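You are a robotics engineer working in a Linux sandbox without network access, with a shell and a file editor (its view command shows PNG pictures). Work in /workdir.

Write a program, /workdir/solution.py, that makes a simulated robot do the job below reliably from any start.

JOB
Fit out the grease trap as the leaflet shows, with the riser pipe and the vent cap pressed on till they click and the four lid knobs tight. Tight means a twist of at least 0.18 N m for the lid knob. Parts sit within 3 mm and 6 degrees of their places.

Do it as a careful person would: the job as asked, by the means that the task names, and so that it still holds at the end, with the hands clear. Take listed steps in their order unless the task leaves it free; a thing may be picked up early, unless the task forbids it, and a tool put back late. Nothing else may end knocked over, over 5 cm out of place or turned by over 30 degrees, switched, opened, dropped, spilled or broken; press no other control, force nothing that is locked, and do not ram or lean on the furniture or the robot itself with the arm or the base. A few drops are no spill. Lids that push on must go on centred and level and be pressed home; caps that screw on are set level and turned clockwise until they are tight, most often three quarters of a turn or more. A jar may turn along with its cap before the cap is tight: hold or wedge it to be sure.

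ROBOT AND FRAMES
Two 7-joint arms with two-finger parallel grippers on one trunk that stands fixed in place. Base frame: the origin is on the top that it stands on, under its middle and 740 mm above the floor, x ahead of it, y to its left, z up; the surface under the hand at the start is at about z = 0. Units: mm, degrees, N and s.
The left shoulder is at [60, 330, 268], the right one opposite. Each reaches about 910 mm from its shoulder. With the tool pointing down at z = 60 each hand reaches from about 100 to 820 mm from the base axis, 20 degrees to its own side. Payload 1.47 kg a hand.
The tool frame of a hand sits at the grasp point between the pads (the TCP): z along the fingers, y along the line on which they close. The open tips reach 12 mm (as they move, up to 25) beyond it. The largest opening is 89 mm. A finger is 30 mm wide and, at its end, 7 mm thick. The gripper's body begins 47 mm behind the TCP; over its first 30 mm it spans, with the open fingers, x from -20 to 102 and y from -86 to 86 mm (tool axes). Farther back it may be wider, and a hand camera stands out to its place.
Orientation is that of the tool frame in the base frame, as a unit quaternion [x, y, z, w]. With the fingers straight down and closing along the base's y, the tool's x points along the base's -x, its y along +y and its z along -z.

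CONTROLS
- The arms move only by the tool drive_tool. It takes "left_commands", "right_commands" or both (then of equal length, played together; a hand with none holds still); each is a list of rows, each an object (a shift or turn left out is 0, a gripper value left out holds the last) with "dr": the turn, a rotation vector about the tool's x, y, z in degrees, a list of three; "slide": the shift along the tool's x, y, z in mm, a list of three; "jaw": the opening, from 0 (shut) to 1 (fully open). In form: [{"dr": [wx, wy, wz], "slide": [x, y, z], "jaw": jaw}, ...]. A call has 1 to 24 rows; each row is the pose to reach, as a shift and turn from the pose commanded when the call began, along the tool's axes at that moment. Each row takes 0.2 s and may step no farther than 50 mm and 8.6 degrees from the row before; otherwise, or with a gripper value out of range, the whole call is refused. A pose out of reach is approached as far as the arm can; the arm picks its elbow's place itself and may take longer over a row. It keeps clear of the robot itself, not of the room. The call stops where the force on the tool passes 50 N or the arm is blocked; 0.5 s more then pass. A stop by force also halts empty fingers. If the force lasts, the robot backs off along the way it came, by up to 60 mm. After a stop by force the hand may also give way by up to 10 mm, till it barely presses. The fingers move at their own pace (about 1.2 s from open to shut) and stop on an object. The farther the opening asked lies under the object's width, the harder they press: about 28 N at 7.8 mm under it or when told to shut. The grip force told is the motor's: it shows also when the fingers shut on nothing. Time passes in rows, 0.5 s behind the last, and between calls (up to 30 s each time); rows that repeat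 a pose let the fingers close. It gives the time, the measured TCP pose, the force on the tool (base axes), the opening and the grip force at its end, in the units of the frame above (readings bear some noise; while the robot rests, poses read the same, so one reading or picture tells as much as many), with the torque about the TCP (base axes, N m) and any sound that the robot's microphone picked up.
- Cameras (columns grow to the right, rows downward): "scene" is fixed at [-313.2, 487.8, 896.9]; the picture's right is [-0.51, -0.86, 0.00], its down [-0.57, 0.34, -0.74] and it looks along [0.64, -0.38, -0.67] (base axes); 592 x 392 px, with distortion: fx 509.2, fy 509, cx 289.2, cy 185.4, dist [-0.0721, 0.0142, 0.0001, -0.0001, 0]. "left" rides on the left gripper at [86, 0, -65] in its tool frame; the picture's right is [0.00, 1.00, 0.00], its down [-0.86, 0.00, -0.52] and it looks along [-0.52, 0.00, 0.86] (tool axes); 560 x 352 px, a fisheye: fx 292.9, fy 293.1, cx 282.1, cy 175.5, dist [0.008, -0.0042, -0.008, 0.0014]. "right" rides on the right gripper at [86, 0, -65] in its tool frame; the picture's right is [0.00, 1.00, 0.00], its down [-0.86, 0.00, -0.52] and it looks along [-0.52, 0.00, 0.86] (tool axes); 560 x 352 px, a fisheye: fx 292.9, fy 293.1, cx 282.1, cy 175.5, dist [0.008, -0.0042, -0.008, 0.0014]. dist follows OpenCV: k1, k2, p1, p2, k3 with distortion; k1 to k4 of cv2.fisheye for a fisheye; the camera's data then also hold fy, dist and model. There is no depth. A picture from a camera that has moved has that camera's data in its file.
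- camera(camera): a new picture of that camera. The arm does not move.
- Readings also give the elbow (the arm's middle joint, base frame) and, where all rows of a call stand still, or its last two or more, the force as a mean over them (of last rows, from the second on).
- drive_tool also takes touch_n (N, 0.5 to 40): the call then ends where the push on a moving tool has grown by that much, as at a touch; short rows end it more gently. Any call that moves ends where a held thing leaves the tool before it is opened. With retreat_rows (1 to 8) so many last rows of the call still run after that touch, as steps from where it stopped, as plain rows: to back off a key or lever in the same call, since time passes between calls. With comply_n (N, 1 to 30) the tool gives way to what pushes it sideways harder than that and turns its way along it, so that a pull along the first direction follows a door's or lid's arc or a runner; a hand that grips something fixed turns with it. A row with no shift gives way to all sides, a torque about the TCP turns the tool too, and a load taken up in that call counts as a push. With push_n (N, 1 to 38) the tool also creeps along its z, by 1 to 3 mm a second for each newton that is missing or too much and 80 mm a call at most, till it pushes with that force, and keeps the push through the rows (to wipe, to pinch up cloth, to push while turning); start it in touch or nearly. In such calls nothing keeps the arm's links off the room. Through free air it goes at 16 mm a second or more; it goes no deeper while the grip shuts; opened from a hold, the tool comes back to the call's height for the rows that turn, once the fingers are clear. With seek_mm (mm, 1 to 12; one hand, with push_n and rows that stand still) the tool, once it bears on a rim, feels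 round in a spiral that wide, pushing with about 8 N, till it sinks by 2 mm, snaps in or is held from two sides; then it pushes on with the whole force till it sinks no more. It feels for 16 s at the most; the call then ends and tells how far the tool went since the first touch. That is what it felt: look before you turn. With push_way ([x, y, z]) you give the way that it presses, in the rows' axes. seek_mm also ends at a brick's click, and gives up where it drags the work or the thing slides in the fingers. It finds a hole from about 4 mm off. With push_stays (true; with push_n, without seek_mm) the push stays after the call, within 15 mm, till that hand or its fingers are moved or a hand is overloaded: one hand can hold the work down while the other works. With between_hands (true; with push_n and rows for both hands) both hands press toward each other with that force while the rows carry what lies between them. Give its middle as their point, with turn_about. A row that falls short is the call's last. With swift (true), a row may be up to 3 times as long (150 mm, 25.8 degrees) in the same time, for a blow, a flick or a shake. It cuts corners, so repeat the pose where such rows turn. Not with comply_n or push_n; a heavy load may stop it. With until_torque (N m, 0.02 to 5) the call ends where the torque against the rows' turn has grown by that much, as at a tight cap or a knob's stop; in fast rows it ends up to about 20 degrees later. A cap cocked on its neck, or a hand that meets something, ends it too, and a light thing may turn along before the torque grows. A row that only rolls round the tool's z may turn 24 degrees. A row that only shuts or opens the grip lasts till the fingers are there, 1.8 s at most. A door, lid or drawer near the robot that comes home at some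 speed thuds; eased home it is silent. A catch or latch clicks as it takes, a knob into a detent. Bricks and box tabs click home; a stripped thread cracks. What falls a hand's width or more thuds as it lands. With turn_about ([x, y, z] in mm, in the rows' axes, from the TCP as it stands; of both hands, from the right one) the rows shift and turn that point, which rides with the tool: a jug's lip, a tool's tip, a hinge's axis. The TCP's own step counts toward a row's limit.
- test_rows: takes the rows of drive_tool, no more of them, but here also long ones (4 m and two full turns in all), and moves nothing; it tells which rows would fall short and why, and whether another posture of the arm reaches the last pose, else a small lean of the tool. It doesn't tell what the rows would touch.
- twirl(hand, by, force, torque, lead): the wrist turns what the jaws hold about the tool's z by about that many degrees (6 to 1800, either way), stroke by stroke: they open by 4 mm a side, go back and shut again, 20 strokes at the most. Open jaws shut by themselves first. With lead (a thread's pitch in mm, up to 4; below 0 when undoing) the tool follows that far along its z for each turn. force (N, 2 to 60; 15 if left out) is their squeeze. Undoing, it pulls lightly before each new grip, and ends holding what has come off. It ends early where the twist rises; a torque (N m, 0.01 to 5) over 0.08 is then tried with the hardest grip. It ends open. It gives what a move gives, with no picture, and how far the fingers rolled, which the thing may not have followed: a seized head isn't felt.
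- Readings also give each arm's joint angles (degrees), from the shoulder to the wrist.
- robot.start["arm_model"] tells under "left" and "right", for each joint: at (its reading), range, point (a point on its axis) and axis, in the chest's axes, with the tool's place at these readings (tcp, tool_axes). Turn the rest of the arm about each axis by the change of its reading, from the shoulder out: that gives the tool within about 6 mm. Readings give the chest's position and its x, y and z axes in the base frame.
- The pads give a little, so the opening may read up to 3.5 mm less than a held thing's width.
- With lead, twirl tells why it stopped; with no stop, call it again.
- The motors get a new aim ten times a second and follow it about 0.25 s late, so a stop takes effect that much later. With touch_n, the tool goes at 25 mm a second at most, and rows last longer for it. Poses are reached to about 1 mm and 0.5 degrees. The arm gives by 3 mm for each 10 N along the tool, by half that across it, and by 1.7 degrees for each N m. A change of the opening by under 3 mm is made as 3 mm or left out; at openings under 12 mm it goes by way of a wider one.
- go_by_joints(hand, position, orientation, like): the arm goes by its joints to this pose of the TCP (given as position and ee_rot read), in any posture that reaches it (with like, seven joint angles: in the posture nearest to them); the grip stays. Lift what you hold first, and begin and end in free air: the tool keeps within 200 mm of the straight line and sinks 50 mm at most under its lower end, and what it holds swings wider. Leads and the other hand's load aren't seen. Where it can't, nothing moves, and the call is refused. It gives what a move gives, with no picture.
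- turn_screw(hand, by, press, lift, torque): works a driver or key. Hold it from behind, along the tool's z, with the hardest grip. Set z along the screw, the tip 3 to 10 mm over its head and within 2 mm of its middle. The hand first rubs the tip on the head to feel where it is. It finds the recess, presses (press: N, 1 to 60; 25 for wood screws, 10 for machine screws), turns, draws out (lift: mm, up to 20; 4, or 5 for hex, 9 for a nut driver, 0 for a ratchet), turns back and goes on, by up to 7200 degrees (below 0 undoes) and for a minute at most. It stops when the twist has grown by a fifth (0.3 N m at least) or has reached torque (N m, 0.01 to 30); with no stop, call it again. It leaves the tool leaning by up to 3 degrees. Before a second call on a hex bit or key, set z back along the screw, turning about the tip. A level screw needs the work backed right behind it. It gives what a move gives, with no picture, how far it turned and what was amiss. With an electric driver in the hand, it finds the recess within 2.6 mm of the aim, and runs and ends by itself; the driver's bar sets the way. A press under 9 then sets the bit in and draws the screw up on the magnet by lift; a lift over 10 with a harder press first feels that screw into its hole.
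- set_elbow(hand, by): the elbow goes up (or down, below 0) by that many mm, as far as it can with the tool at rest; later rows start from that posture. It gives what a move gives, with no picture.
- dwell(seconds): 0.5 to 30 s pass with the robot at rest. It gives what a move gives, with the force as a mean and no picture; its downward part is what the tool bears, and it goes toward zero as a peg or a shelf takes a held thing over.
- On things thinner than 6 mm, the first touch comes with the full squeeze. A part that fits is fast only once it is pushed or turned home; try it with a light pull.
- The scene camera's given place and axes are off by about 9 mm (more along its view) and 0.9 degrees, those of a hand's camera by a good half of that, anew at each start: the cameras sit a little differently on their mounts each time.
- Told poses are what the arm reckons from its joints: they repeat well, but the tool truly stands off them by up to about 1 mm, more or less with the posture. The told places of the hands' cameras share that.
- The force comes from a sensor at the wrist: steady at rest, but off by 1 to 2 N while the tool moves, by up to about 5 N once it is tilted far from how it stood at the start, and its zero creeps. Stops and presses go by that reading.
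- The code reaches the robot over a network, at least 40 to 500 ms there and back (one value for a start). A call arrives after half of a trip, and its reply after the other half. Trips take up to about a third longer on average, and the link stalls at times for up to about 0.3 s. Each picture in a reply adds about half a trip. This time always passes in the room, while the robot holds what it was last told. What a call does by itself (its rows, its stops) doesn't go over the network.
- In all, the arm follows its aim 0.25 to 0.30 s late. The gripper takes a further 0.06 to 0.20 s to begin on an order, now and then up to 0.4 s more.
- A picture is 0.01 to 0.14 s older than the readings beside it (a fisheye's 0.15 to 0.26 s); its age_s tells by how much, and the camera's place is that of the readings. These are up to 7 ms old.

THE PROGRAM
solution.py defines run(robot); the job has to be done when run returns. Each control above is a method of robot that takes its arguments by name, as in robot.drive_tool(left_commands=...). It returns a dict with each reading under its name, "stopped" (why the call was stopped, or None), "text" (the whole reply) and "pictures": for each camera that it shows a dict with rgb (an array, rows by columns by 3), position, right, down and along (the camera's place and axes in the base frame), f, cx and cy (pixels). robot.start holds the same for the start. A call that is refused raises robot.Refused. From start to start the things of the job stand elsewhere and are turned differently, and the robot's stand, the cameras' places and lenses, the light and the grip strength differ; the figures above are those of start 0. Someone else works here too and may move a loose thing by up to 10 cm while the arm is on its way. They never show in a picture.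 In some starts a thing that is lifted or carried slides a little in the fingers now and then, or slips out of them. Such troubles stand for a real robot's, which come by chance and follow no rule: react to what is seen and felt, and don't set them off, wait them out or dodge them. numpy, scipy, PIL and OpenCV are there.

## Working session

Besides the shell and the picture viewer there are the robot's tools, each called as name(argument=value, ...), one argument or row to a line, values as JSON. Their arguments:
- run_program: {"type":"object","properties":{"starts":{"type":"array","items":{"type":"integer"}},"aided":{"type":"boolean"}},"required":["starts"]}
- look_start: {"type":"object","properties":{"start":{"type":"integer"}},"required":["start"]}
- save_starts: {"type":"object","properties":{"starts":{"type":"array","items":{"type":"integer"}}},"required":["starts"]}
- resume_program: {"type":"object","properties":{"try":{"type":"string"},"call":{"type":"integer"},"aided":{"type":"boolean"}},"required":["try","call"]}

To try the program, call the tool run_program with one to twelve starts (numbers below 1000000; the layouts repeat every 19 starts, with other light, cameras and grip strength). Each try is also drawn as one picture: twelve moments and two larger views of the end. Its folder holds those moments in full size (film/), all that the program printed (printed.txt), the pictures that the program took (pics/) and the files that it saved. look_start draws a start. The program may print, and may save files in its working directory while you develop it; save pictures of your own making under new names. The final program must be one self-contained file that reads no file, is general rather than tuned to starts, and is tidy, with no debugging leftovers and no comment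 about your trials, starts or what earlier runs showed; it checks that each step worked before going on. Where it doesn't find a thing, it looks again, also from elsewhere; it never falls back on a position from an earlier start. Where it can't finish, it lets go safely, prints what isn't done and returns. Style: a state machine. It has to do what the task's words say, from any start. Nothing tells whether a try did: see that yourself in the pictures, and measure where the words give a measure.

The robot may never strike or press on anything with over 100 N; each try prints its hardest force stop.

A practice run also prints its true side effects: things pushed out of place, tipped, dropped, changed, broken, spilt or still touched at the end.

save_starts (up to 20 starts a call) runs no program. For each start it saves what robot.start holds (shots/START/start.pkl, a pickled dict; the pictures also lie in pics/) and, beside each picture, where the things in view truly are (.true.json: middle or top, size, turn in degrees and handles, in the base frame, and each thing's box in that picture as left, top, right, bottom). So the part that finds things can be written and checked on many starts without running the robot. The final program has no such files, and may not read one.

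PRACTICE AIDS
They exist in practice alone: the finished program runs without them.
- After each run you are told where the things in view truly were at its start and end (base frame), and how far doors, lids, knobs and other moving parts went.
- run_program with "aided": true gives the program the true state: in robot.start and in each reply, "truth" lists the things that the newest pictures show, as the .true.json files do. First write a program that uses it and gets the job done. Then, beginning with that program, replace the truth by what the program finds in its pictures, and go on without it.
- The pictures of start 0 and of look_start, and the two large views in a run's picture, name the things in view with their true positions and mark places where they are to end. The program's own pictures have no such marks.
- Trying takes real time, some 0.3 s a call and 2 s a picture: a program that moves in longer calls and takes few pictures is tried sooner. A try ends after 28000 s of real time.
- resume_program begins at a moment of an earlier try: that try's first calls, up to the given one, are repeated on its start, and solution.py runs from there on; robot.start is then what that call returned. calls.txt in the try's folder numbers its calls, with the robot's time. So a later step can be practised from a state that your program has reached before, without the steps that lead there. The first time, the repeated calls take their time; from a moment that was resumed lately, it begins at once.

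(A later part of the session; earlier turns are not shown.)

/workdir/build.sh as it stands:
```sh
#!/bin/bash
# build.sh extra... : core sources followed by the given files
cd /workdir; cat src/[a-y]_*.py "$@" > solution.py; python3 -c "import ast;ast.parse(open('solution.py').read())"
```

View /workdir/v.png

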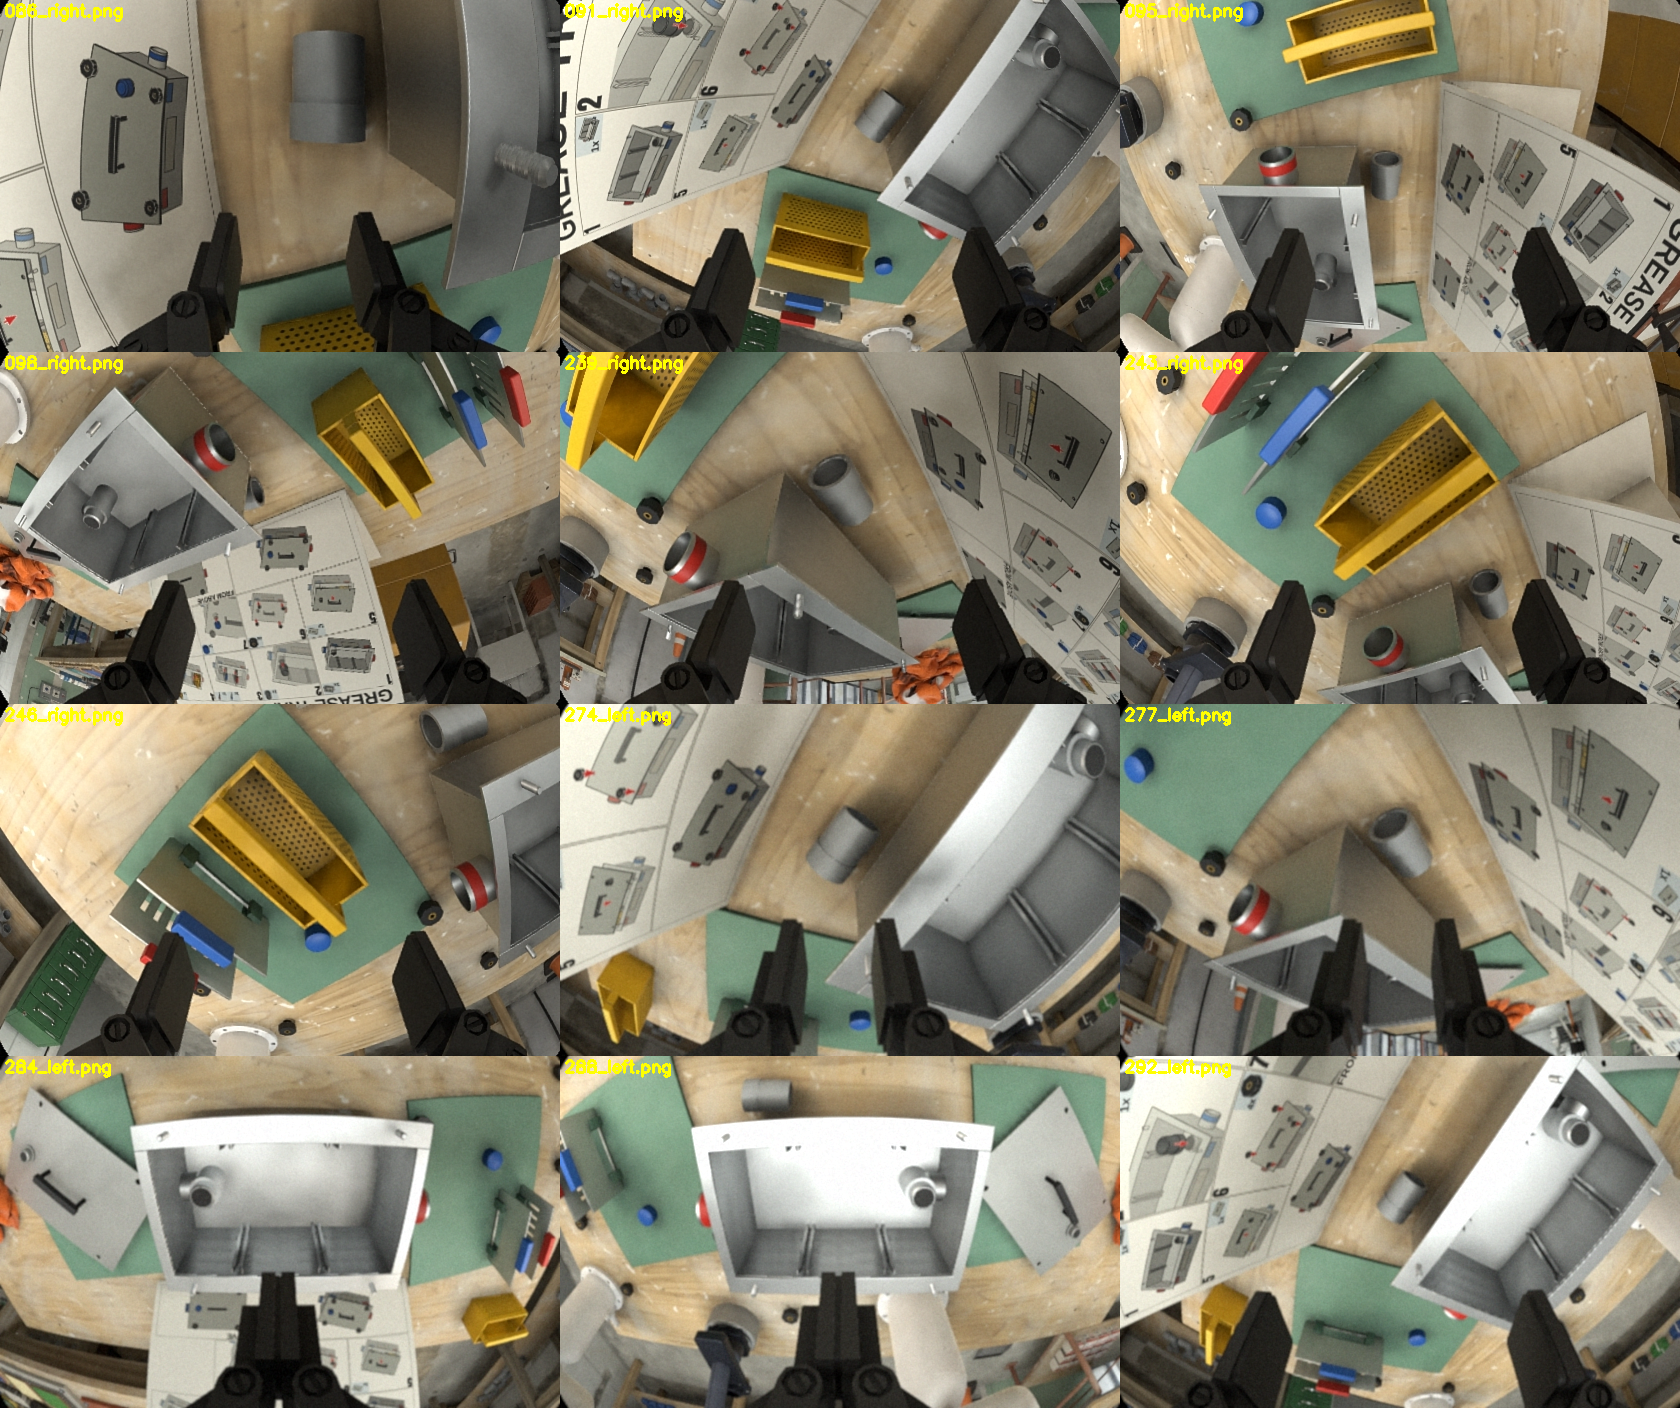

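```bash
cd /workdir && cat src/f_parts.py; sed -n 1,60p src/b_shapes.py >/dev/null; grep -n "PALM\|def fingers\|def tip_depth\|def tool_pose" -A12 src/b_shapes.py | sed -n 1,80p; cat devrun.py; cat cfg.txt
```

```text
# ---------------------------------------------------------------------------
# The parts of the grease trap
# ---------------------------------------------------------------------------

FLOOR, RIM = 11.3, 118.0                    # heights in the tank, whose x runs from inlet to outlet
STUDS = [(100, 85), (-100, -85), (100, -85), (-100, 85)]
STUD_TOP = 134.0
STUB_X, STUB_TOP = 90.0, 68.5
SLOT_X = {"inlet baffle": -45.0, "outlet baffle": 50.0}
BASKET_X = -86.0
LID_THICKNESS = 3.0
VENT_X, VENT_TOP = 90.0, 17.5
HANDLE = box(44, 5.5, (29.5, 39))           # on the lid
RAILS = [box((x - 7, x + 7), (s * 66, s * 72), (FLOOR, 110)) for x in SLOT_X.values() for s in (-1, 1)]


def frame_of(outer, inner, z):
    """Four boxes that make a rectangular frame."""
    return ([box(outer[0], (s * inner[1], s * outer[1]), z) for s in (-1, 1)]
            + [box((s * inner[0], s * outer[0]), outer[1], z) for s in (-1, 1)])


def tank_model():
    studs = [cylinder(2.7, (RIM, STUD_TOP), x, y) for x, y in STUDS]
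    solids = (frame_of((135, 96), (122, 72), (RIM - 3, RIM)) + frame_of((125, 75), (122, 72), (0, RIM)) + studs
              + [box(124, 74, (0, FLOOR - 1.2)), cylinder(14, (50, STUB_TOP), STUB_X), cylinder(18, (FLOOR, 54), STUB_X),
                 rod((-155, 0, 85), (-124, 0, 85), 20), rod((124, 0, 36), (155, 0, 36), 20)])
    edges = [rectangle(135, 95.8, RIM), rectangle(121.9, 71.9, RIM), ring(11.7, STUB_TOP, STUB_X)]
    bands = [(apply(shift(x, 0, z) @ turn(y=90), ring(21, 0)[:, :3]), colour)
             for x, z, colour in ((-146, 85, "red"), (146, 36, "blue"))]
    return Model("tank", solids, np.vstack(edges), studs, bands)


def lid_model():
    solids = [box(135, 96, (0, LID_THICKNESS)), HANDLE, cylinder(11, (0, VENT_TOP - 1), VENT_X)]
    solids += [cylinder(4, (0, 30), x) for x in (-38, 38)]
    edges = [rectangle(134.7, 95.8, LID_THICKNESS), wireframe(HANDLE), ring(8.1, VENT_TOP, VENT_X, count=24)]
    edges += [ring(3.5, LID_THICKNESS, x, y, 12) for x, y in STUDS]
    return Model("lid", solids, np.vstack(edges), marks=[(ring(3.5, VENT_TOP, VENT_X, count=12)[:, :3], "dark")])


def closed_tank_model():
    tank, lid = tank_model(), lid_model()
    on_rim = shift(z=RIM)
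    edges = placed(on_rim, lid.edges[:-12 * len(STUDS)])
    tips = [ring(2.7, STUD_TOP, x, y, 10) for x, y in STUDS]
    return Model("closed tank", tank.solids + moved(lid.solids, on_rim), np.vstack([edges, *tips]), tank.barrels, tank.marks)


def baffle_model(name, height):
    grip, plate = box(5.7, 27.2, (height - 16, height)), box(1.5, 70.7, (0, height - 16))
    corners = [line((-0.8, y, z), (0.8, y, z), 0.2) for y in (-70.7, 70.7) for z in (0, height - 16)]
    ends = [line((-4, y, z), (4, y, z), 1) for y in (-27.2, 27.2) for z in (height - 16, height)]
    return Model(name, [grip, plate], np.vstack([wireframe(grip, 2.5), wireframe(plate, 5), *corners, *ends]), painted=1)


def basket_model():
    bar = box(5.8, 62.7, (89, 101))
    solids = frame_of((33, 63), (30, 60), (0, 70)) + [box(33, 63, (0, 3)), bar]
    solids += [box(5.8, (s * 60, s * 63), (70, 95)) for s in (-1, 1)]
    edges = [wireframe(box(33, 63, (0, 70)), 4), rectangle(29.8, 59.8, 70), rectangle(5.7, 62.5, 101, 3)]
    return Model("basket", solids, np.vstack(edges))


def riser_model():
    barrels = [cylinder(18.7, (16, 52)), cylinder(19.7, (0, 16))]
    edges = [ring(18.7, 52), ring(15, 52), ring(19.7, 0), ring(15.5, 0)]
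    return Model("riser", barrels, np.vstack(edges), barrels)


def knob_model():
    barrels = [cylinder(14.3, (8.5, 20)), cylinder(7.2, (0, 8.5))]
    edges = [ring(14.3, 20), ring(14.3, 8.5), ring(7.2, 0, count=16), ring(5.3, 20, count=24)]
    return Model("knob", barrels, np.vstack(edges), barrels)


def cap_model():
    barrel = cylinder(14.9, (0, 16))
    return Model("cap", [barrel, cylinder(7, (16, 18.5))], np.vstack([ring(14.9, 16), ring(14.9, 0), ring(11.5, 0)]), [barrel])


def leaflet_model():
    """The leaflet's stand; its origin is the middle of the front foot, and it leans back along x."""
    lean = turn(y=28)
    solids = [box((0, 3), 210, (0, 300)).moved(lean), box((20, 193), 210, (0, 35)), box((70, 193), 210, (0, 130)),
              box((110, 170), 210, (0, 205))]
    edges = [line((0, -210, 0.5), (0, 210, 0.5), 6)] + [line((0, y, 0), (0, y, 300), 6) for y in (-210, 210)]
    return Model("leaflet", solids, placed(lean, np.vstack(edges)))


MODELS = {model.name: model for model in (
    tank_model(), closed_tank_model(), lid_model(), baffle_model("inlet baffle", 102),
    baffle_model("outlet baffle", 98), basket_model(), riser_model(), knob_model(), cap_model(), leaflet_model())}


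ROUND_PARTS = ("riser", "knob", "cap")
ROUND = 24                                  # how many turns stand for a round part's symmetry
SLIGHT = (0, -15, 15, -30, 30)
HALFWAY = (-45, -60, 45, 60)
STEEP = (-75, -90, 75, 90)
REVERSED = (180, -165, 165, -150, 150)
ACROSS = (-75, -90, -105, -120, 75, 90, 105, 120)


@dataclass(eq=False)
class Grip:
    """A way to hold a part: the tool's pose in the part's frame."""
    tool: np.ndarray
    width: float
    lean: float
    cost: float
    room: float = FULL_OPENING      # how far the fingers can open there without meeting the part

    def openings(self, margin):
        """The opening on the way to the part, and the one that holds it."""
        return min(self.width + margin, self.room), self.width


def grips(height, bite, width, leans, yaws=(0,), corner=0.0, aside=(0,), cost=0.0):
    """Grips about the point at that height on the part's axis, with the finger tips bite mm beyond it.

    A leaning hand holds up to corner mm nearer to its fingers' lower edge, to keep that off the ground."""
    found = []
    for lean, yaw, x in itertools.product(leans, yaws, aside):
        offset = shift(x=x - corner * np.sin(np.radians(lean)), z=bite - tip_depth(width))
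        found.append(Grip(tool_pose((0, 0, height), yaw, lean) @ offset, width, lean, cost + abs(lean) / 10 + abs(x) / 4))
    return found


def bar_grips(height, width, yaws):
    """Grips on a handle: a deep one holds best, a shallow one needs less room."""
    return grips(height, 20, width, SLIGHT[:1], yaws) + grips(height, 8, width, SLIGHT, yaws, cost=1.5)


def end_grips(height, reach):
    """Grips on a handle's faces from beyond one of its ends, for a part that stands on its narrow side."""
    return [replace(grip, tool=shift(y=-reach * np.sign(grip.lean)) @ grip.tool)
            for grip in grips(height, 8, 12, HALFWAY + STEEP, (90,), cost=8)]


def baffle_grips(height):
    """Grips on the handle's faces and, for a baffle that has fallen over, on its ends or its edges."""
    found = (bar_grips(height, 12, (90,)) + end_grips(height, 17) + grips(height, 5, 54, SLIGHT, cost=14)
             + side_grips(height, 16, -1.2, (0, -24, 24)))
    for leans, bite, corner, cost in (((-45, -52), 2.2, -16.5, 4), ((-60,), 3, -15, 4), ((45,), 2.2, -17.5, 8), ((60,), 3, -15, 8),
                                      ((-90, 90), 3.5, 9.5, 0), ((-120, 120), 3, 15, 0), ((-135, 135), 2.2, 17.5, 0),
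                                      ((-110, 110), 3, 16.5, 3), ((-105, 105), 3, 13, 4), ((-82,), 3, -12, 6)):
        found += grips(height, bite, 54, leans, corner=corner, cost=cost)
    return found


def side_grips(height, width, bite, aside=(0,), room=FULL_OPENING, roll=0.0):
    """Grips that close along the axis of a part that lies, about the point at that height on it."""
    return [Grip(shift(z=height) @ turn(z=roll) @ turn(y=90) @ turn(z=yaw) @ shift(x=x, z=bite - tip_depth(width)),
                 width, 90, 10 + abs(x) / 5, room) for yaw, x in itertools.product((90, -90), aside)]


@dataclass
class Part:
    """How a part is held and where it goes."""
    seats: list                     # its poses in the tank's frame
    entry: float                    # how high above its seat it first meets the trap
    slack: float                    # how high above its seat it may come to rest before it is fastened
    symmetry: int                   # how many turns about its z count as the same
    grips: list
    rests: list                     # groups of attitudes in which it can be set down, the most useful first
    leans: tuple = (-90, 90)        # the range of the grips that may take it to its seat
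    releases: tuple = (0,)          # how high above its seat it may be let go, to slide home in its guides


STANDING = [np.eye(4)]
UPRIGHT = turned(np.eye(4), 4, 180)

PARTS = {
    "riser": Part([shift(STUB_X, 0, 54)], STUB_TOP - 54, 12.5, ROUND,
                  grips(40, 20, 37, SLIGHT[:1]) + grips(40, 10, 37, SLIGHT, cost=1.5)
                  + grips(35, 7, 37, HALFWAY) + grips(35, 10, 37, STEEP)
                  + grips(42, 5, 37, ACROSS, cost=2) + grips(14, 5, 39, ACROSS, cost=2) + grips(10, 8, 39, REVERSED)
                  + grips(54, 5, 37, ACROSS + (-60, 60), cost=5) + grips(-2, 5, 39, ACROSS + (-135, 135), cost=5)
                  + side_grips(26, 52, 8, (0, -10, 10)),
                  [STANDING, turned(on_side(52, 19.7), 4), [upside_down(52)]], (-15, 15)),
    "inlet baffle": Part([shift(SLOT_X["inlet baffle"], 0, FLOOR)], RIM - FLOOR, 2.5, 2, baffle_grips(94),
                         [turned(on_side(102, 4, 87.2), 8)], (-60, 30), (0, 15, 30)),
    "outlet baffle": Part([shift(SLOT_X["outlet baffle"], 0, FLOOR)], RIM - FLOOR, 2.5, 2, baffle_grips(90),
                          [turned(on_side(98, 4, 87.1), 8)], (-60, 30), (0, 15, 30)),
    "basket": Part([shift(BASKET_X, 0, FLOOR)], RIM - FLOOR, 2.5, 2,
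                   bar_grips(97, 12, (90,)) + end_grips(93, 52) + side_grips(96.5, 12, 6, (0, -30, 30), room=19)
                   + side_grips(35, 70, -21, (0, -30, 30)), [UPRIGHT, turned(on_side(101, 33), 8)], (-30, 30)),
    "lid": Part([shift(z=RIM)], STUD_TOP - RIM, 2.5, 1, bar_grips(34, 11, (0, 180)), [UPRIGHT]),
    "knob": Part([shift(x, y, RIM + LID_THICKNESS) for x, y in STUDS], STUD_TOP - RIM - LID_THICKNESS, 7.0, ROUND,
                 grips(14, 9, 27, SLIGHT[:1]) + grips(14, 5, 27, SLIGHT[1:] + HALFWAY + STEEP, corner=5)
                 + grips(14, 4, 27, SLIGHT[:3], aside=(-7, 7))
                 + grips(14, 3, 27, (30, 38, -52, -60, 60) + ACROSS, cost=2) + grips(14, 3, 27, (180,))
                 + grips(14, 2.2, 27, (128,), corner=-16) + side_grips(10, 20, 5, (0, -8, 8))
                 + side_grips(10, 20, 2, (-1, 1), roll=4.5),
                 [STANDING, turned(on_side(20, 14.3), 4), turned(on_side(20, 22), 4), [upside_down(20)]]),
    "cap": Part([shift(VENT_X, 0, RIM + 6)], VENT_TOP - 6, 5.0, ROUND,
                grips(10, 6, 30, SLIGHT[:1]) + grips(10, 4, 30, SLIGHT[1:] + HALFWAY + STEEP, corner=5)
                + grips(10, 4, 30, SLIGHT[:3], aside=(-7, 7, -11, 11)) + grips(9, 3, 30, ACROSS + (180,), cost=2)
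                + grips(6.5, 4, 30, REVERSED[1:] + (128,), corner=-8) + side_grips(9.25, 18.5, 5, (0, -8, 8)),
                [STANDING, turned(on_side(18.5, 14.9), 4), turned(on_side(18.5, 19), 4), [upside_down(18.5)]]),
}
142:def tip_depth(opening):
143-    """How far the finger tips reach beyond the TCP; they swing on 55 mm links."""
144-    return float(np.sqrt(55 ** 2 - (opening / 2 - 8.5) ** 2) - 29.8)
145-
146-
147:def fingers(opening):
148-    inner, tip = opening / 2, tip_depth(opening)
149-    knuckle = np.interp(opening, (0, 40, 89), (54, 71, 87))
150-    solids = []
151-    for s in (-1, 1):
152-        solids += [box(16, (s * inner, s * (inner + 7.5)), (tip - 14, tip)),
153-                   box(16, (s * inner, s * (inner + 14)), (tip - 42, tip - 14)),
154-                   box(14, (s * inner, s * (inner + 25)), (tip - 75, tip - 42)),
155-                   box(11, (s * inner, s * (inner + 37)), (tip - 75, tip - 51)),
156-                   box(9, (s * inner, s * knuckle), (tip - 100, tip - 59))]
157-    return solids
158-
159-
160:PALM = [box(24, 54, (-160, -46)), box(31, 42, (-100, -52)), box(38, 42, (-160, -100)), box((-62, -31), 19, (-122, -82)),
161-        rod((37, 0, -125), (86, 0, -92), 7), cylinder(53, (-250, -160)), box(15, 16, (-28, 2)).moved(NOMINAL_MOUNT)]


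import os, time, traceback, builtins
def print(*a):
    with open('trace.txt','a') as f: builtins.print(*a,file=f)
    if not str(a[0]).startswith(('  ','[')): builtins.print(*a)
_G = {}
NM = {'grease trap tank':'tank','inlet baffle':'inlet baffle','outlet baffle':'outlet baffle','strainer basket':'basket','trap lid':'lid','riser pipe':'riser','lid knob':'knob','vent cap':'cap','leaflet':'leaflet'}
def _last(key):
    for n,k,r in reversed(_G['robot']._log):
        if r.get(key) is not None: return r[key]
def trace(tag, who, info='', T=None):
    rb=_G.get('robot')
    if rb is None: return
    calls=_G.get('base',0)+sum(1 for n,k,r in rb._log if n not in('start','note'))
    if tag=='state':
        print('[%d t%.0f cpu%.0f] %s %s'%(calls,_last('time_s'),time.process_time(),who.state.name,who.thing.name if who.thing else ''))
        if _G.get('save',True):
            hs=[who]+who.hands
            for h in hs: h.robot=None
            _G.setdefault('cps',{})[calls]=_pickle.dumps(_plain(who))
            for h in hs: h.robot=rb
        if who.state.name==_G.get('stop'): who.state=State.FINISH
        return
    if tag=='plan':
        p=who; print('   plan',p.thing.name,p.hand.name,'lean',p.grip.lean,'w',p.grip.width,'cost %.1f (%.1f %.1f)'%(p.cost,p.pick.cost,p.place.cost),'op',p.pick.opening,p.place.opening,'seat+%d'%p.release if p.seat is not None else 'spot',p.goal[:3,3].round(),'tilt %d'%tilt(p.goal)); return
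    extra=''
    if tag in('twirl','twist'):
        yaw=lambda:[(t['yaw'],t['centre'][2]) for t in (_last('truth') or []) if 'knob' in t['name'] and np.linalg.norm(who.tool[:2,3]-t['centre'][:2])<15]
        extra=str(yaw())
        if tag=='twist':
            if not _G.get('probe'): return
            who.open_to(0); ms=[]
            for k in range(8):
                who.drive([{'dr':[0,0,0.75]},{'dr':[0,0,1.5]}]); ms.append(round(who.moment[2],2))
            extra+=' %s mean %.2f then %s'%(ms,np.mean(ms[2:]),yaw())
    if T is not None:
        name=who.name.replace('closed ',''); C=apply(T,MODELS[name].middle); extra='at %s t%.1f'%(C.round(1),tilt(T))
        tr=[t for t in (_last('truth') or []) if NM.get(t['name'])==name]
        if tr:
            t=min(tr,key=lambda t:np.linalg.norm(C-t['centre'])); extra+=' err %s true t%s'%((C-t['centre']).round(1),t['tilt'])
            if name not in ROUND_PARTS: extra+=' dyaw %.1f'%wrap(bearing(T)-t['yaw'],180 if name not in('tank','lid') else 360)
    print('   %d'%calls,tag,who.name,str(info).replace('np.float64',''),extra)
def _plain(job):
    sc=job.scene; idx=lambda t: None if t not in sc.things else sc.things.index(t)
    tr=job.transfer
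    return dict(things=[dict(vars(t),model=t.name) for t in sc.things],scene={k:v for k,v in vars(sc).items() if k in('table','bare')},
        solids={k:[(s.frame,s.half,s.round) for s in getattr(sc,k)] for k in('boards','racks','clutter')},
        hands=[dict({k:v for k,v in vars(h).items() if k not in('robot','arm','camera','load')},load=idx(h.load),mount=h.camera.mount,gains=h.camera.gains) for h in job.hands],
        job={k:v for k,v in vars(job).items() if isinstance(v,(int,float,str,bool))},state=job.state.name,thing=idx(job.thing),surveys=job.eyes.surveys,
        transfer=tr and dict(thing=idx(tr.thing),hand=job.hands.index(tr.hand),grip=vars(tr.grip),pick=vars(tr.pick),place=vars(tr.place),seat=tr.seat,release=tr.release))
def _restore(job,d):
    sc=job.scene; th=lambda i: None if i is None else sc.things[i]
    sc.things=sc.things[:len(d['things'])]
    for t,v in zip(sc.things,d['things']): vars(t).update({k:x for k,x in v.items() if k!='clicked'},model=MODELS[v['model']])
    vars(sc).update(d['scene']); vars(sc).update({k:[Solid(*s) for s in v] for k,v in d['solids'].items()})
    for h,v in zip(job.hands,d['hands']):
        v=dict(v); h.camera.mount,h.camera.gains=v.pop('mount'),v.pop('gains'); vars(h).update(v,load=th(v['load']))
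    vars(job).update(d['job']); job.state=State[d['state']]; job.thing=th(d['thing']); job.eyes.surveys=d['surveys']; t=d['transfer']
    job.transfer=t and Transfer(th(t.get('thing',d['thing'])),job.hands[t['hand']],Grip(**t['grip']),Reach(**t['pick']),Reach(**t['place']),t['seat'],t.get('release',0))
def run(robot):
    np.set_printoptions(suppress=True,precision=2,linewidth=170)
    rb=_G['robot']=Logged(robot); cfg=eval(open('/workdir/cfg.txt').read()); _G.update(cfg)
    if cfg.get('resumes'): cfg['resume']=min(cfg['resumes'],key=lambda r:np.abs(np.array(r[2])-[robot.start['time_s'],*robot.start['right_position'],*robot.start['left_position']]).sum())[:2]
    try:
        if cfg.get('resume'):
            d,call=cfg['resume']; _G['base']=call; first=_pickle.load(open(f'/workdir/runs/{d}/first.pkl','rb')); rb.start=first
            open('base.txt','w').write(str(call))
            _G['cps']={k:v for k,v in _pickle.load(open(f'/workdir/runs/{d}/cps.pkl','rb')).items() if k<=call}
        _pickle.dump(rb.start,open('first.pkl','wb'))
        job=Job(rb)
        if cfg.get('resume'): _restore(job,_pickle.loads(_G['cps'][call]))
        if cfg.get('hook'): exec(open('/workdir/'+cfg['hook']).read(),dict(globals(),job=job,rb=rb))
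        else: job.run()
    except Exception: traceback.print_exc(); print(traceback.format_exc())
    finally:
        rb.save(); _pickle.dump(_G.get('cps',{}),open('cps.pkl','wb'))
dict(hook='h3.py',until='x',onebaffle=1,oneknob=1,speed=25,seed=21,drops={'riser':(0,1.1),'inlet baffle':(0,1.1),'outlet baffle':(0,1.1),'knob':(0,1.1),'cap':(0,1.1)})
```

```bash
cd /workdir && cp -r src src_bak_0940 && cp cfg.txt cfg_drop.txt && echo "dict()" > cfg.txt && ./build.sh devlog.py devrun.py && tail -3 solution.py && cat src/i_hand.py src/k_move.py
```

```text
    except Exception: traceback.print_exc(); print(traceback.format_exc())
    finally:
        rb.save(); _pickle.dump(_G.get('cps',{}),open('cps.pkl','wb'))


# ---------------------------------------------------------------------------
# Driving one hand
# ---------------------------------------------------------------------------

OUT_OF_REACH = "the pose is out of reach"


class Setback(Exception):
    """A step went wrong in a way that a fresh look and a new plan may mend."""


class NoWay(Setback):
    """A hand can't get to a pose."""


class TankMoved(Setback):
    """The tank may have moved, and has to be found anew."""


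class Bump(TankMoved):
    """A hand has run into something, which may have moved."""


class Hand:
    def __init__(self, robot, name):
        self.robot, self.name = robot, name
        self.arm = Arm(robot.start, name)
        self.camera = Camera(robot.start["pictures"][name])
        self.parked = False
        self.load = None            # the thing in the fingers
        self.load_pose = None       # its pose in the tool's frame
        self.clicks = 0             # how many clicks its calls have heard
        self.trail = []             # the postures through which it came, the latest first
        self.read(robot.start)
        self.aim = self.tool        # the pose last commanded, from which rows count
        self.arrival = self.tool    # the pose in free air from which it went down

    def read(self, reply):
        def reading(key):
            return np.array(reply[f"{self.name}_{key}"], float)

        self.tool = pose(reading("position"), Rotation.from_quat(reading("ee_rot")).as_matrix())
        self.joints, self.opening = reading("joint angles"), float(reading("opening"))
        self.force, self.moment = reading("ft_force"), reading("moment")
        self.stopped = reply.get("stopped") or ""
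        self.clicks += any(sound in str(reply.get("heard")) for sound in ("snap", "click"))

    @property
    def load_solids(self):
        return moved(self.load.model.solids, self.load_pose) if self.load else []

    def skin(self, step):
        return hand_skin(self.opening, step, (self.load.model, self.load_pose) if self.load else None)

    def drive(self, rows, **options):
        self.read(self.robot.drive_tool(**{f"{self.name}_commands": rows}, **options))
        if self.stopped or "push_n" in options:
            self.aim = self.tool
        else:
            self.aim = self.aim @ twist([*rows[-1].get("slide", (0, 0, 0)), *rows[-1].get("dr", (0, 0, 0))])

    def move(self, goal, step=35.0, **options):
        """Goes straight to goal; tells whether it got there."""
        for _ in range(2):
            start = self.aim
            slide, dr = (inv(start) @ goal)[:3, 3], rotvec(inv(start) @ goal)
            count = int(np.clip(np.ceil(max(np.linalg.norm(slide) / step, np.linalg.norm(dr) / 6)), 1, 24))
            self.drive([{"slide": list(slide * k / count), "dr": list(dr * k / count)} for k in range(1, count + 1)], **options)
            if self.stopped:
                share = np.clip((inv(start) @ self.tool)[:3, 3] @ slide / (slide @ slide + 1e-9), 0, 1)
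                on_line = start @ twist(share * np.r_[slide, dr])
                self.aim = on_line if self.is_at(on_line) else self.tool
                return False
            if self.is_at(goal):
                return True
            self.aim = self.tool
        self.stopped = OUT_OF_REACH
        return False

    def is_at(self, T):
        return np.linalg.norm(self.tool[:3, 3] - T[:3, 3]) < 2.5

    def push_down(self, force, rows=5, way=(0, 0, 0), **options):
        """Presses downward for so many rows, and meanwhile goes along way."""
        slides = np.linspace(np.zeros(3), np.dot(way, self.aim[:3, :3]), rows + 1)[1:]
        self.drive([{"slide": list(slide)} for slide in slides], push_n=force, push_way=list(-self.aim[2, :3]), **options)

    def swing(self, goal, posture):
        reply = self.robot.go_by_joints(hand=self.name, position=list(goal[:3, 3]), like=list(posture),
                                        orientation=list(Rotation.from_matrix(goal[:3, :3]).as_quat()))
        self.trail = [self.joints, *self.trail[:3]]
        self.read(reply)
        self.aim = self.arrival = self.tool if self.stopped else goal

    def rise(self):
        """Goes straight up to the height at which it arrived; where the arm can't, it draws back along the fingers."""
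        for _ in range(3):
            height = self.arrival[2, 3] - self.aim[2, 3]
            if height < 3 or self.move(raised(self.aim, height)):
                return
            if self.stopped != OUT_OF_REACH:
                raise Setback(f"the {self.name} hand was stopped on its way up: {self.stopped}")
            if self.arrival[2, 3] - self.aim[2, 3] < 30:
                break
            self.move(self.aim @ shift(z=-20), 10, touch_n=6)
        self.arrival = self.tool

    def twirl(self, **options):
        """Tells whether the turning ended at the twist asked for."""
        self.read(self.robot.twirl(hand=self.name, **options))
        self.aim = self.tool
        return "torque" in self.stopped

    def open_to(self, opening):
        if abs(opening - self.opening) > 1.5 or opening == 0:
            self.drive([{"jaw": float(np.clip(opening / FULL_OPENING, 0, 1))}])

    def rest(self):
        self.read(self.robot.dwell(seconds=0.5))

    def look(self):
        self.rest()
        rgb = self.robot.camera(camera=self.name)["pictures"][self.name]["rgb"]
        return View(self.camera, rgb, self.tool, self.opening, self.load_solids)


class Mover:
    """Takes the hands through free air; only one is out at a time."""

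    def __init__(self, planner):
        self.planner, self.hands = planner, planner.hands

    def go(self, hand, goal, posture):
        for other in self.hands:
            if other is not hand:
                self.park(other)
        hand.parked = False
        self.travel(hand, goal, posture)

    def park(self, hand):
        if not hand.parked:
            self.travel(hand, hand.arm.rest_pose, REST)
            hand.parked = True

    def travel(self, hand, goal, posture):
        """Goes by the joints, and by another route where the robot refuses one."""
        hand.rise()
        tried = 0
        for _ in range(4):
            route = next(itertools.islice(self.planner.routes(hand, posture), tried, None), None)
            if route and self.follow(hand, route, goal):
                return
            tried = 0 if self.unfold(hand) else tried + 1
        self.planner.refused.append((hand, goal))
        raise NoWay(f"there is no clear way for the {hand.name} hand")

    def unfold(self, hand):
        """Takes a hand that is drawn in close to the robot straight ahead into the open; tells whether it did."""
        way = np.array([150.0, 0, 0])
        if hand.joints[3] < 135 or hand.tool[0, 3] > 220 or not self.planner.has_room(hand, way):
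            return False
        hand.move(pose(way) @ hand.aim, 25)
        trace('unfolded', hand, (hand.stopped, hand.joints.round()))
        hand.arrival = hand.tool
        if hand.stopped not in ("", OUT_OF_REACH):
            raise Setback(f"the {hand.name} hand was stopped on its way: {hand.stopped}")
        return True

    def follow(self, hand, route, goal):
        legs = [q for a, b in zip([hand.joints, *route], route) for q in hand.arm.legs(a, b)]
        for q in legs:
            try:
                hand.swing(goal if q is legs[-1] else hand.arm.forward(q)[0][0], q)
            except hand.robot.Refused:
                trace('refused', hand, (hand.joints.round(), np.round(q)))
                return False
            if "force" in hand.stopped or "blocked" in hand.stopped:
                self.planner.refused.append((hand, goal))
                hand.arrival = raised(hand.tool, 60)
                raise Bump(f"the {hand.name} hand ran into something: {hand.stopped}")
            if hand.stopped:
                raise Setback(f"the {hand.name} hand was stopped on its way: {hand.stopped}")
        return True
```

run_program(
  starts=[232],
  aided=true,
)

```text
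start 232: the program ran to its end; ended at 2432 s after 767 calls; force stops 0; side effects: none; picture: runs/054_start232/film.png
truly, at the start (base frame, mm): grease trap tank middle [285.0, -210.0, 67.0], turned -90.0 degrees; inlet baffle middle [347.0, 195.0, 59.0], turned -78.0 degrees; outlet baffle middle [357.0, 146.0, 57.0], turned -78.0 degrees; strainer basket middle [380.0, 59.0, 59.0], turned -78.0 degrees; trap lid middle [275.0, -533.0, 38.0], turned -132.0 degrees; riser pipe middle [418.0, -74.0, 19.0], turned -4.0 degrees; lid knob middle [210.0, -37.0, 18.0], turned -16.0 degrees; lid knob middle [75.0, 228.0, 10.0], turned 94.0 degrees; lid knob middle [233.0, 279.0, 10.0], turned -134.0 degrees; lid knob middle [36.0, -116.0, 10.0], turned -44.0 degrees; vent cap middle [242.0, 93.0, 18.0], turned -84.0 degrees; leaflet middle [560.0, -213.0, 133.0], turned -90.0 degrees; trap parts board middle [305.0, 100.0, 17.0], turned -78.0 degrees; trap lid board middle [304.0, -512.0, 9.0], turned -82.0 degrees
truly, at the end (base frame, mm): grease trap tank middle [285.0, -210.0, 67.0], turned -90.0 degrees; trap lid middle [286.0, -211.0, 138.0], turned -90.0 degrees; lid knob middle [200.0, -310.0, 131.0], turned -78.0 degrees; lid knob middle [370.0, -110.0, 131.0], turned -14.0 degrees; lid knob middle [370.0, -310.0, 131.0], turned 93.0 degrees; lid knob middle [200.0, -110.0, 131.0], turned -99.0 degrees; vent cap middle [286.0, -301.0, 134.0], turned -59.0 degrees; orange work t-shirt middle [262.0, -818.0, 44.0], its own corners (two of the hem, then the upper outer ends) [[270.0, -912.0, 3.0], [244.0, -808.0, 2.0], [391.0, -899.0, 12.0], [202.0, -887.0, 1.0]], the middle of its top edge [294.0, -708.0, 5.0], 12% lying open
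truly, parts that move: tile snapper lever turns from 0 (shut) to 55 (open) degrees: -0 at the start, -0 to -0 on the way, -0 at the end; snapper wheel stem slides from 0 (shut) to 4 (open) mm: -0 at the start, -0 to -0 on the way, -0 at the end; snapper scoring wheel turns from 0 (shut) to 360 (open) degrees: -0 at the start, -0 to -0 on the way, -0 at the end; snapper scoring carriage slides from 0 (shut) to 270 (open) mm: 0 at the start, 0 to 0 on the way, 0 at the end
Setback in SET_DOWN: the right hand was stopped on its way: stopped (right hand): the held thing left the tool; the commanded pose is now the measured one
Setback in RECOVER: the riser slipped out of the fingers
Setback in PICK: the basket slipped out of the fingers
Setback in INSERT: the inlet baffle slipped out of the fingers
A view was left out: there is no clear way for the left hand
Setback in INSERT: the left hand was stopped on its way: stopped (left hand): the held thing left the tool; the commanded pose is now the measured one
Setback in RECOVER: the cap slipped out of the fingers
The grease trap is fitted out.
```

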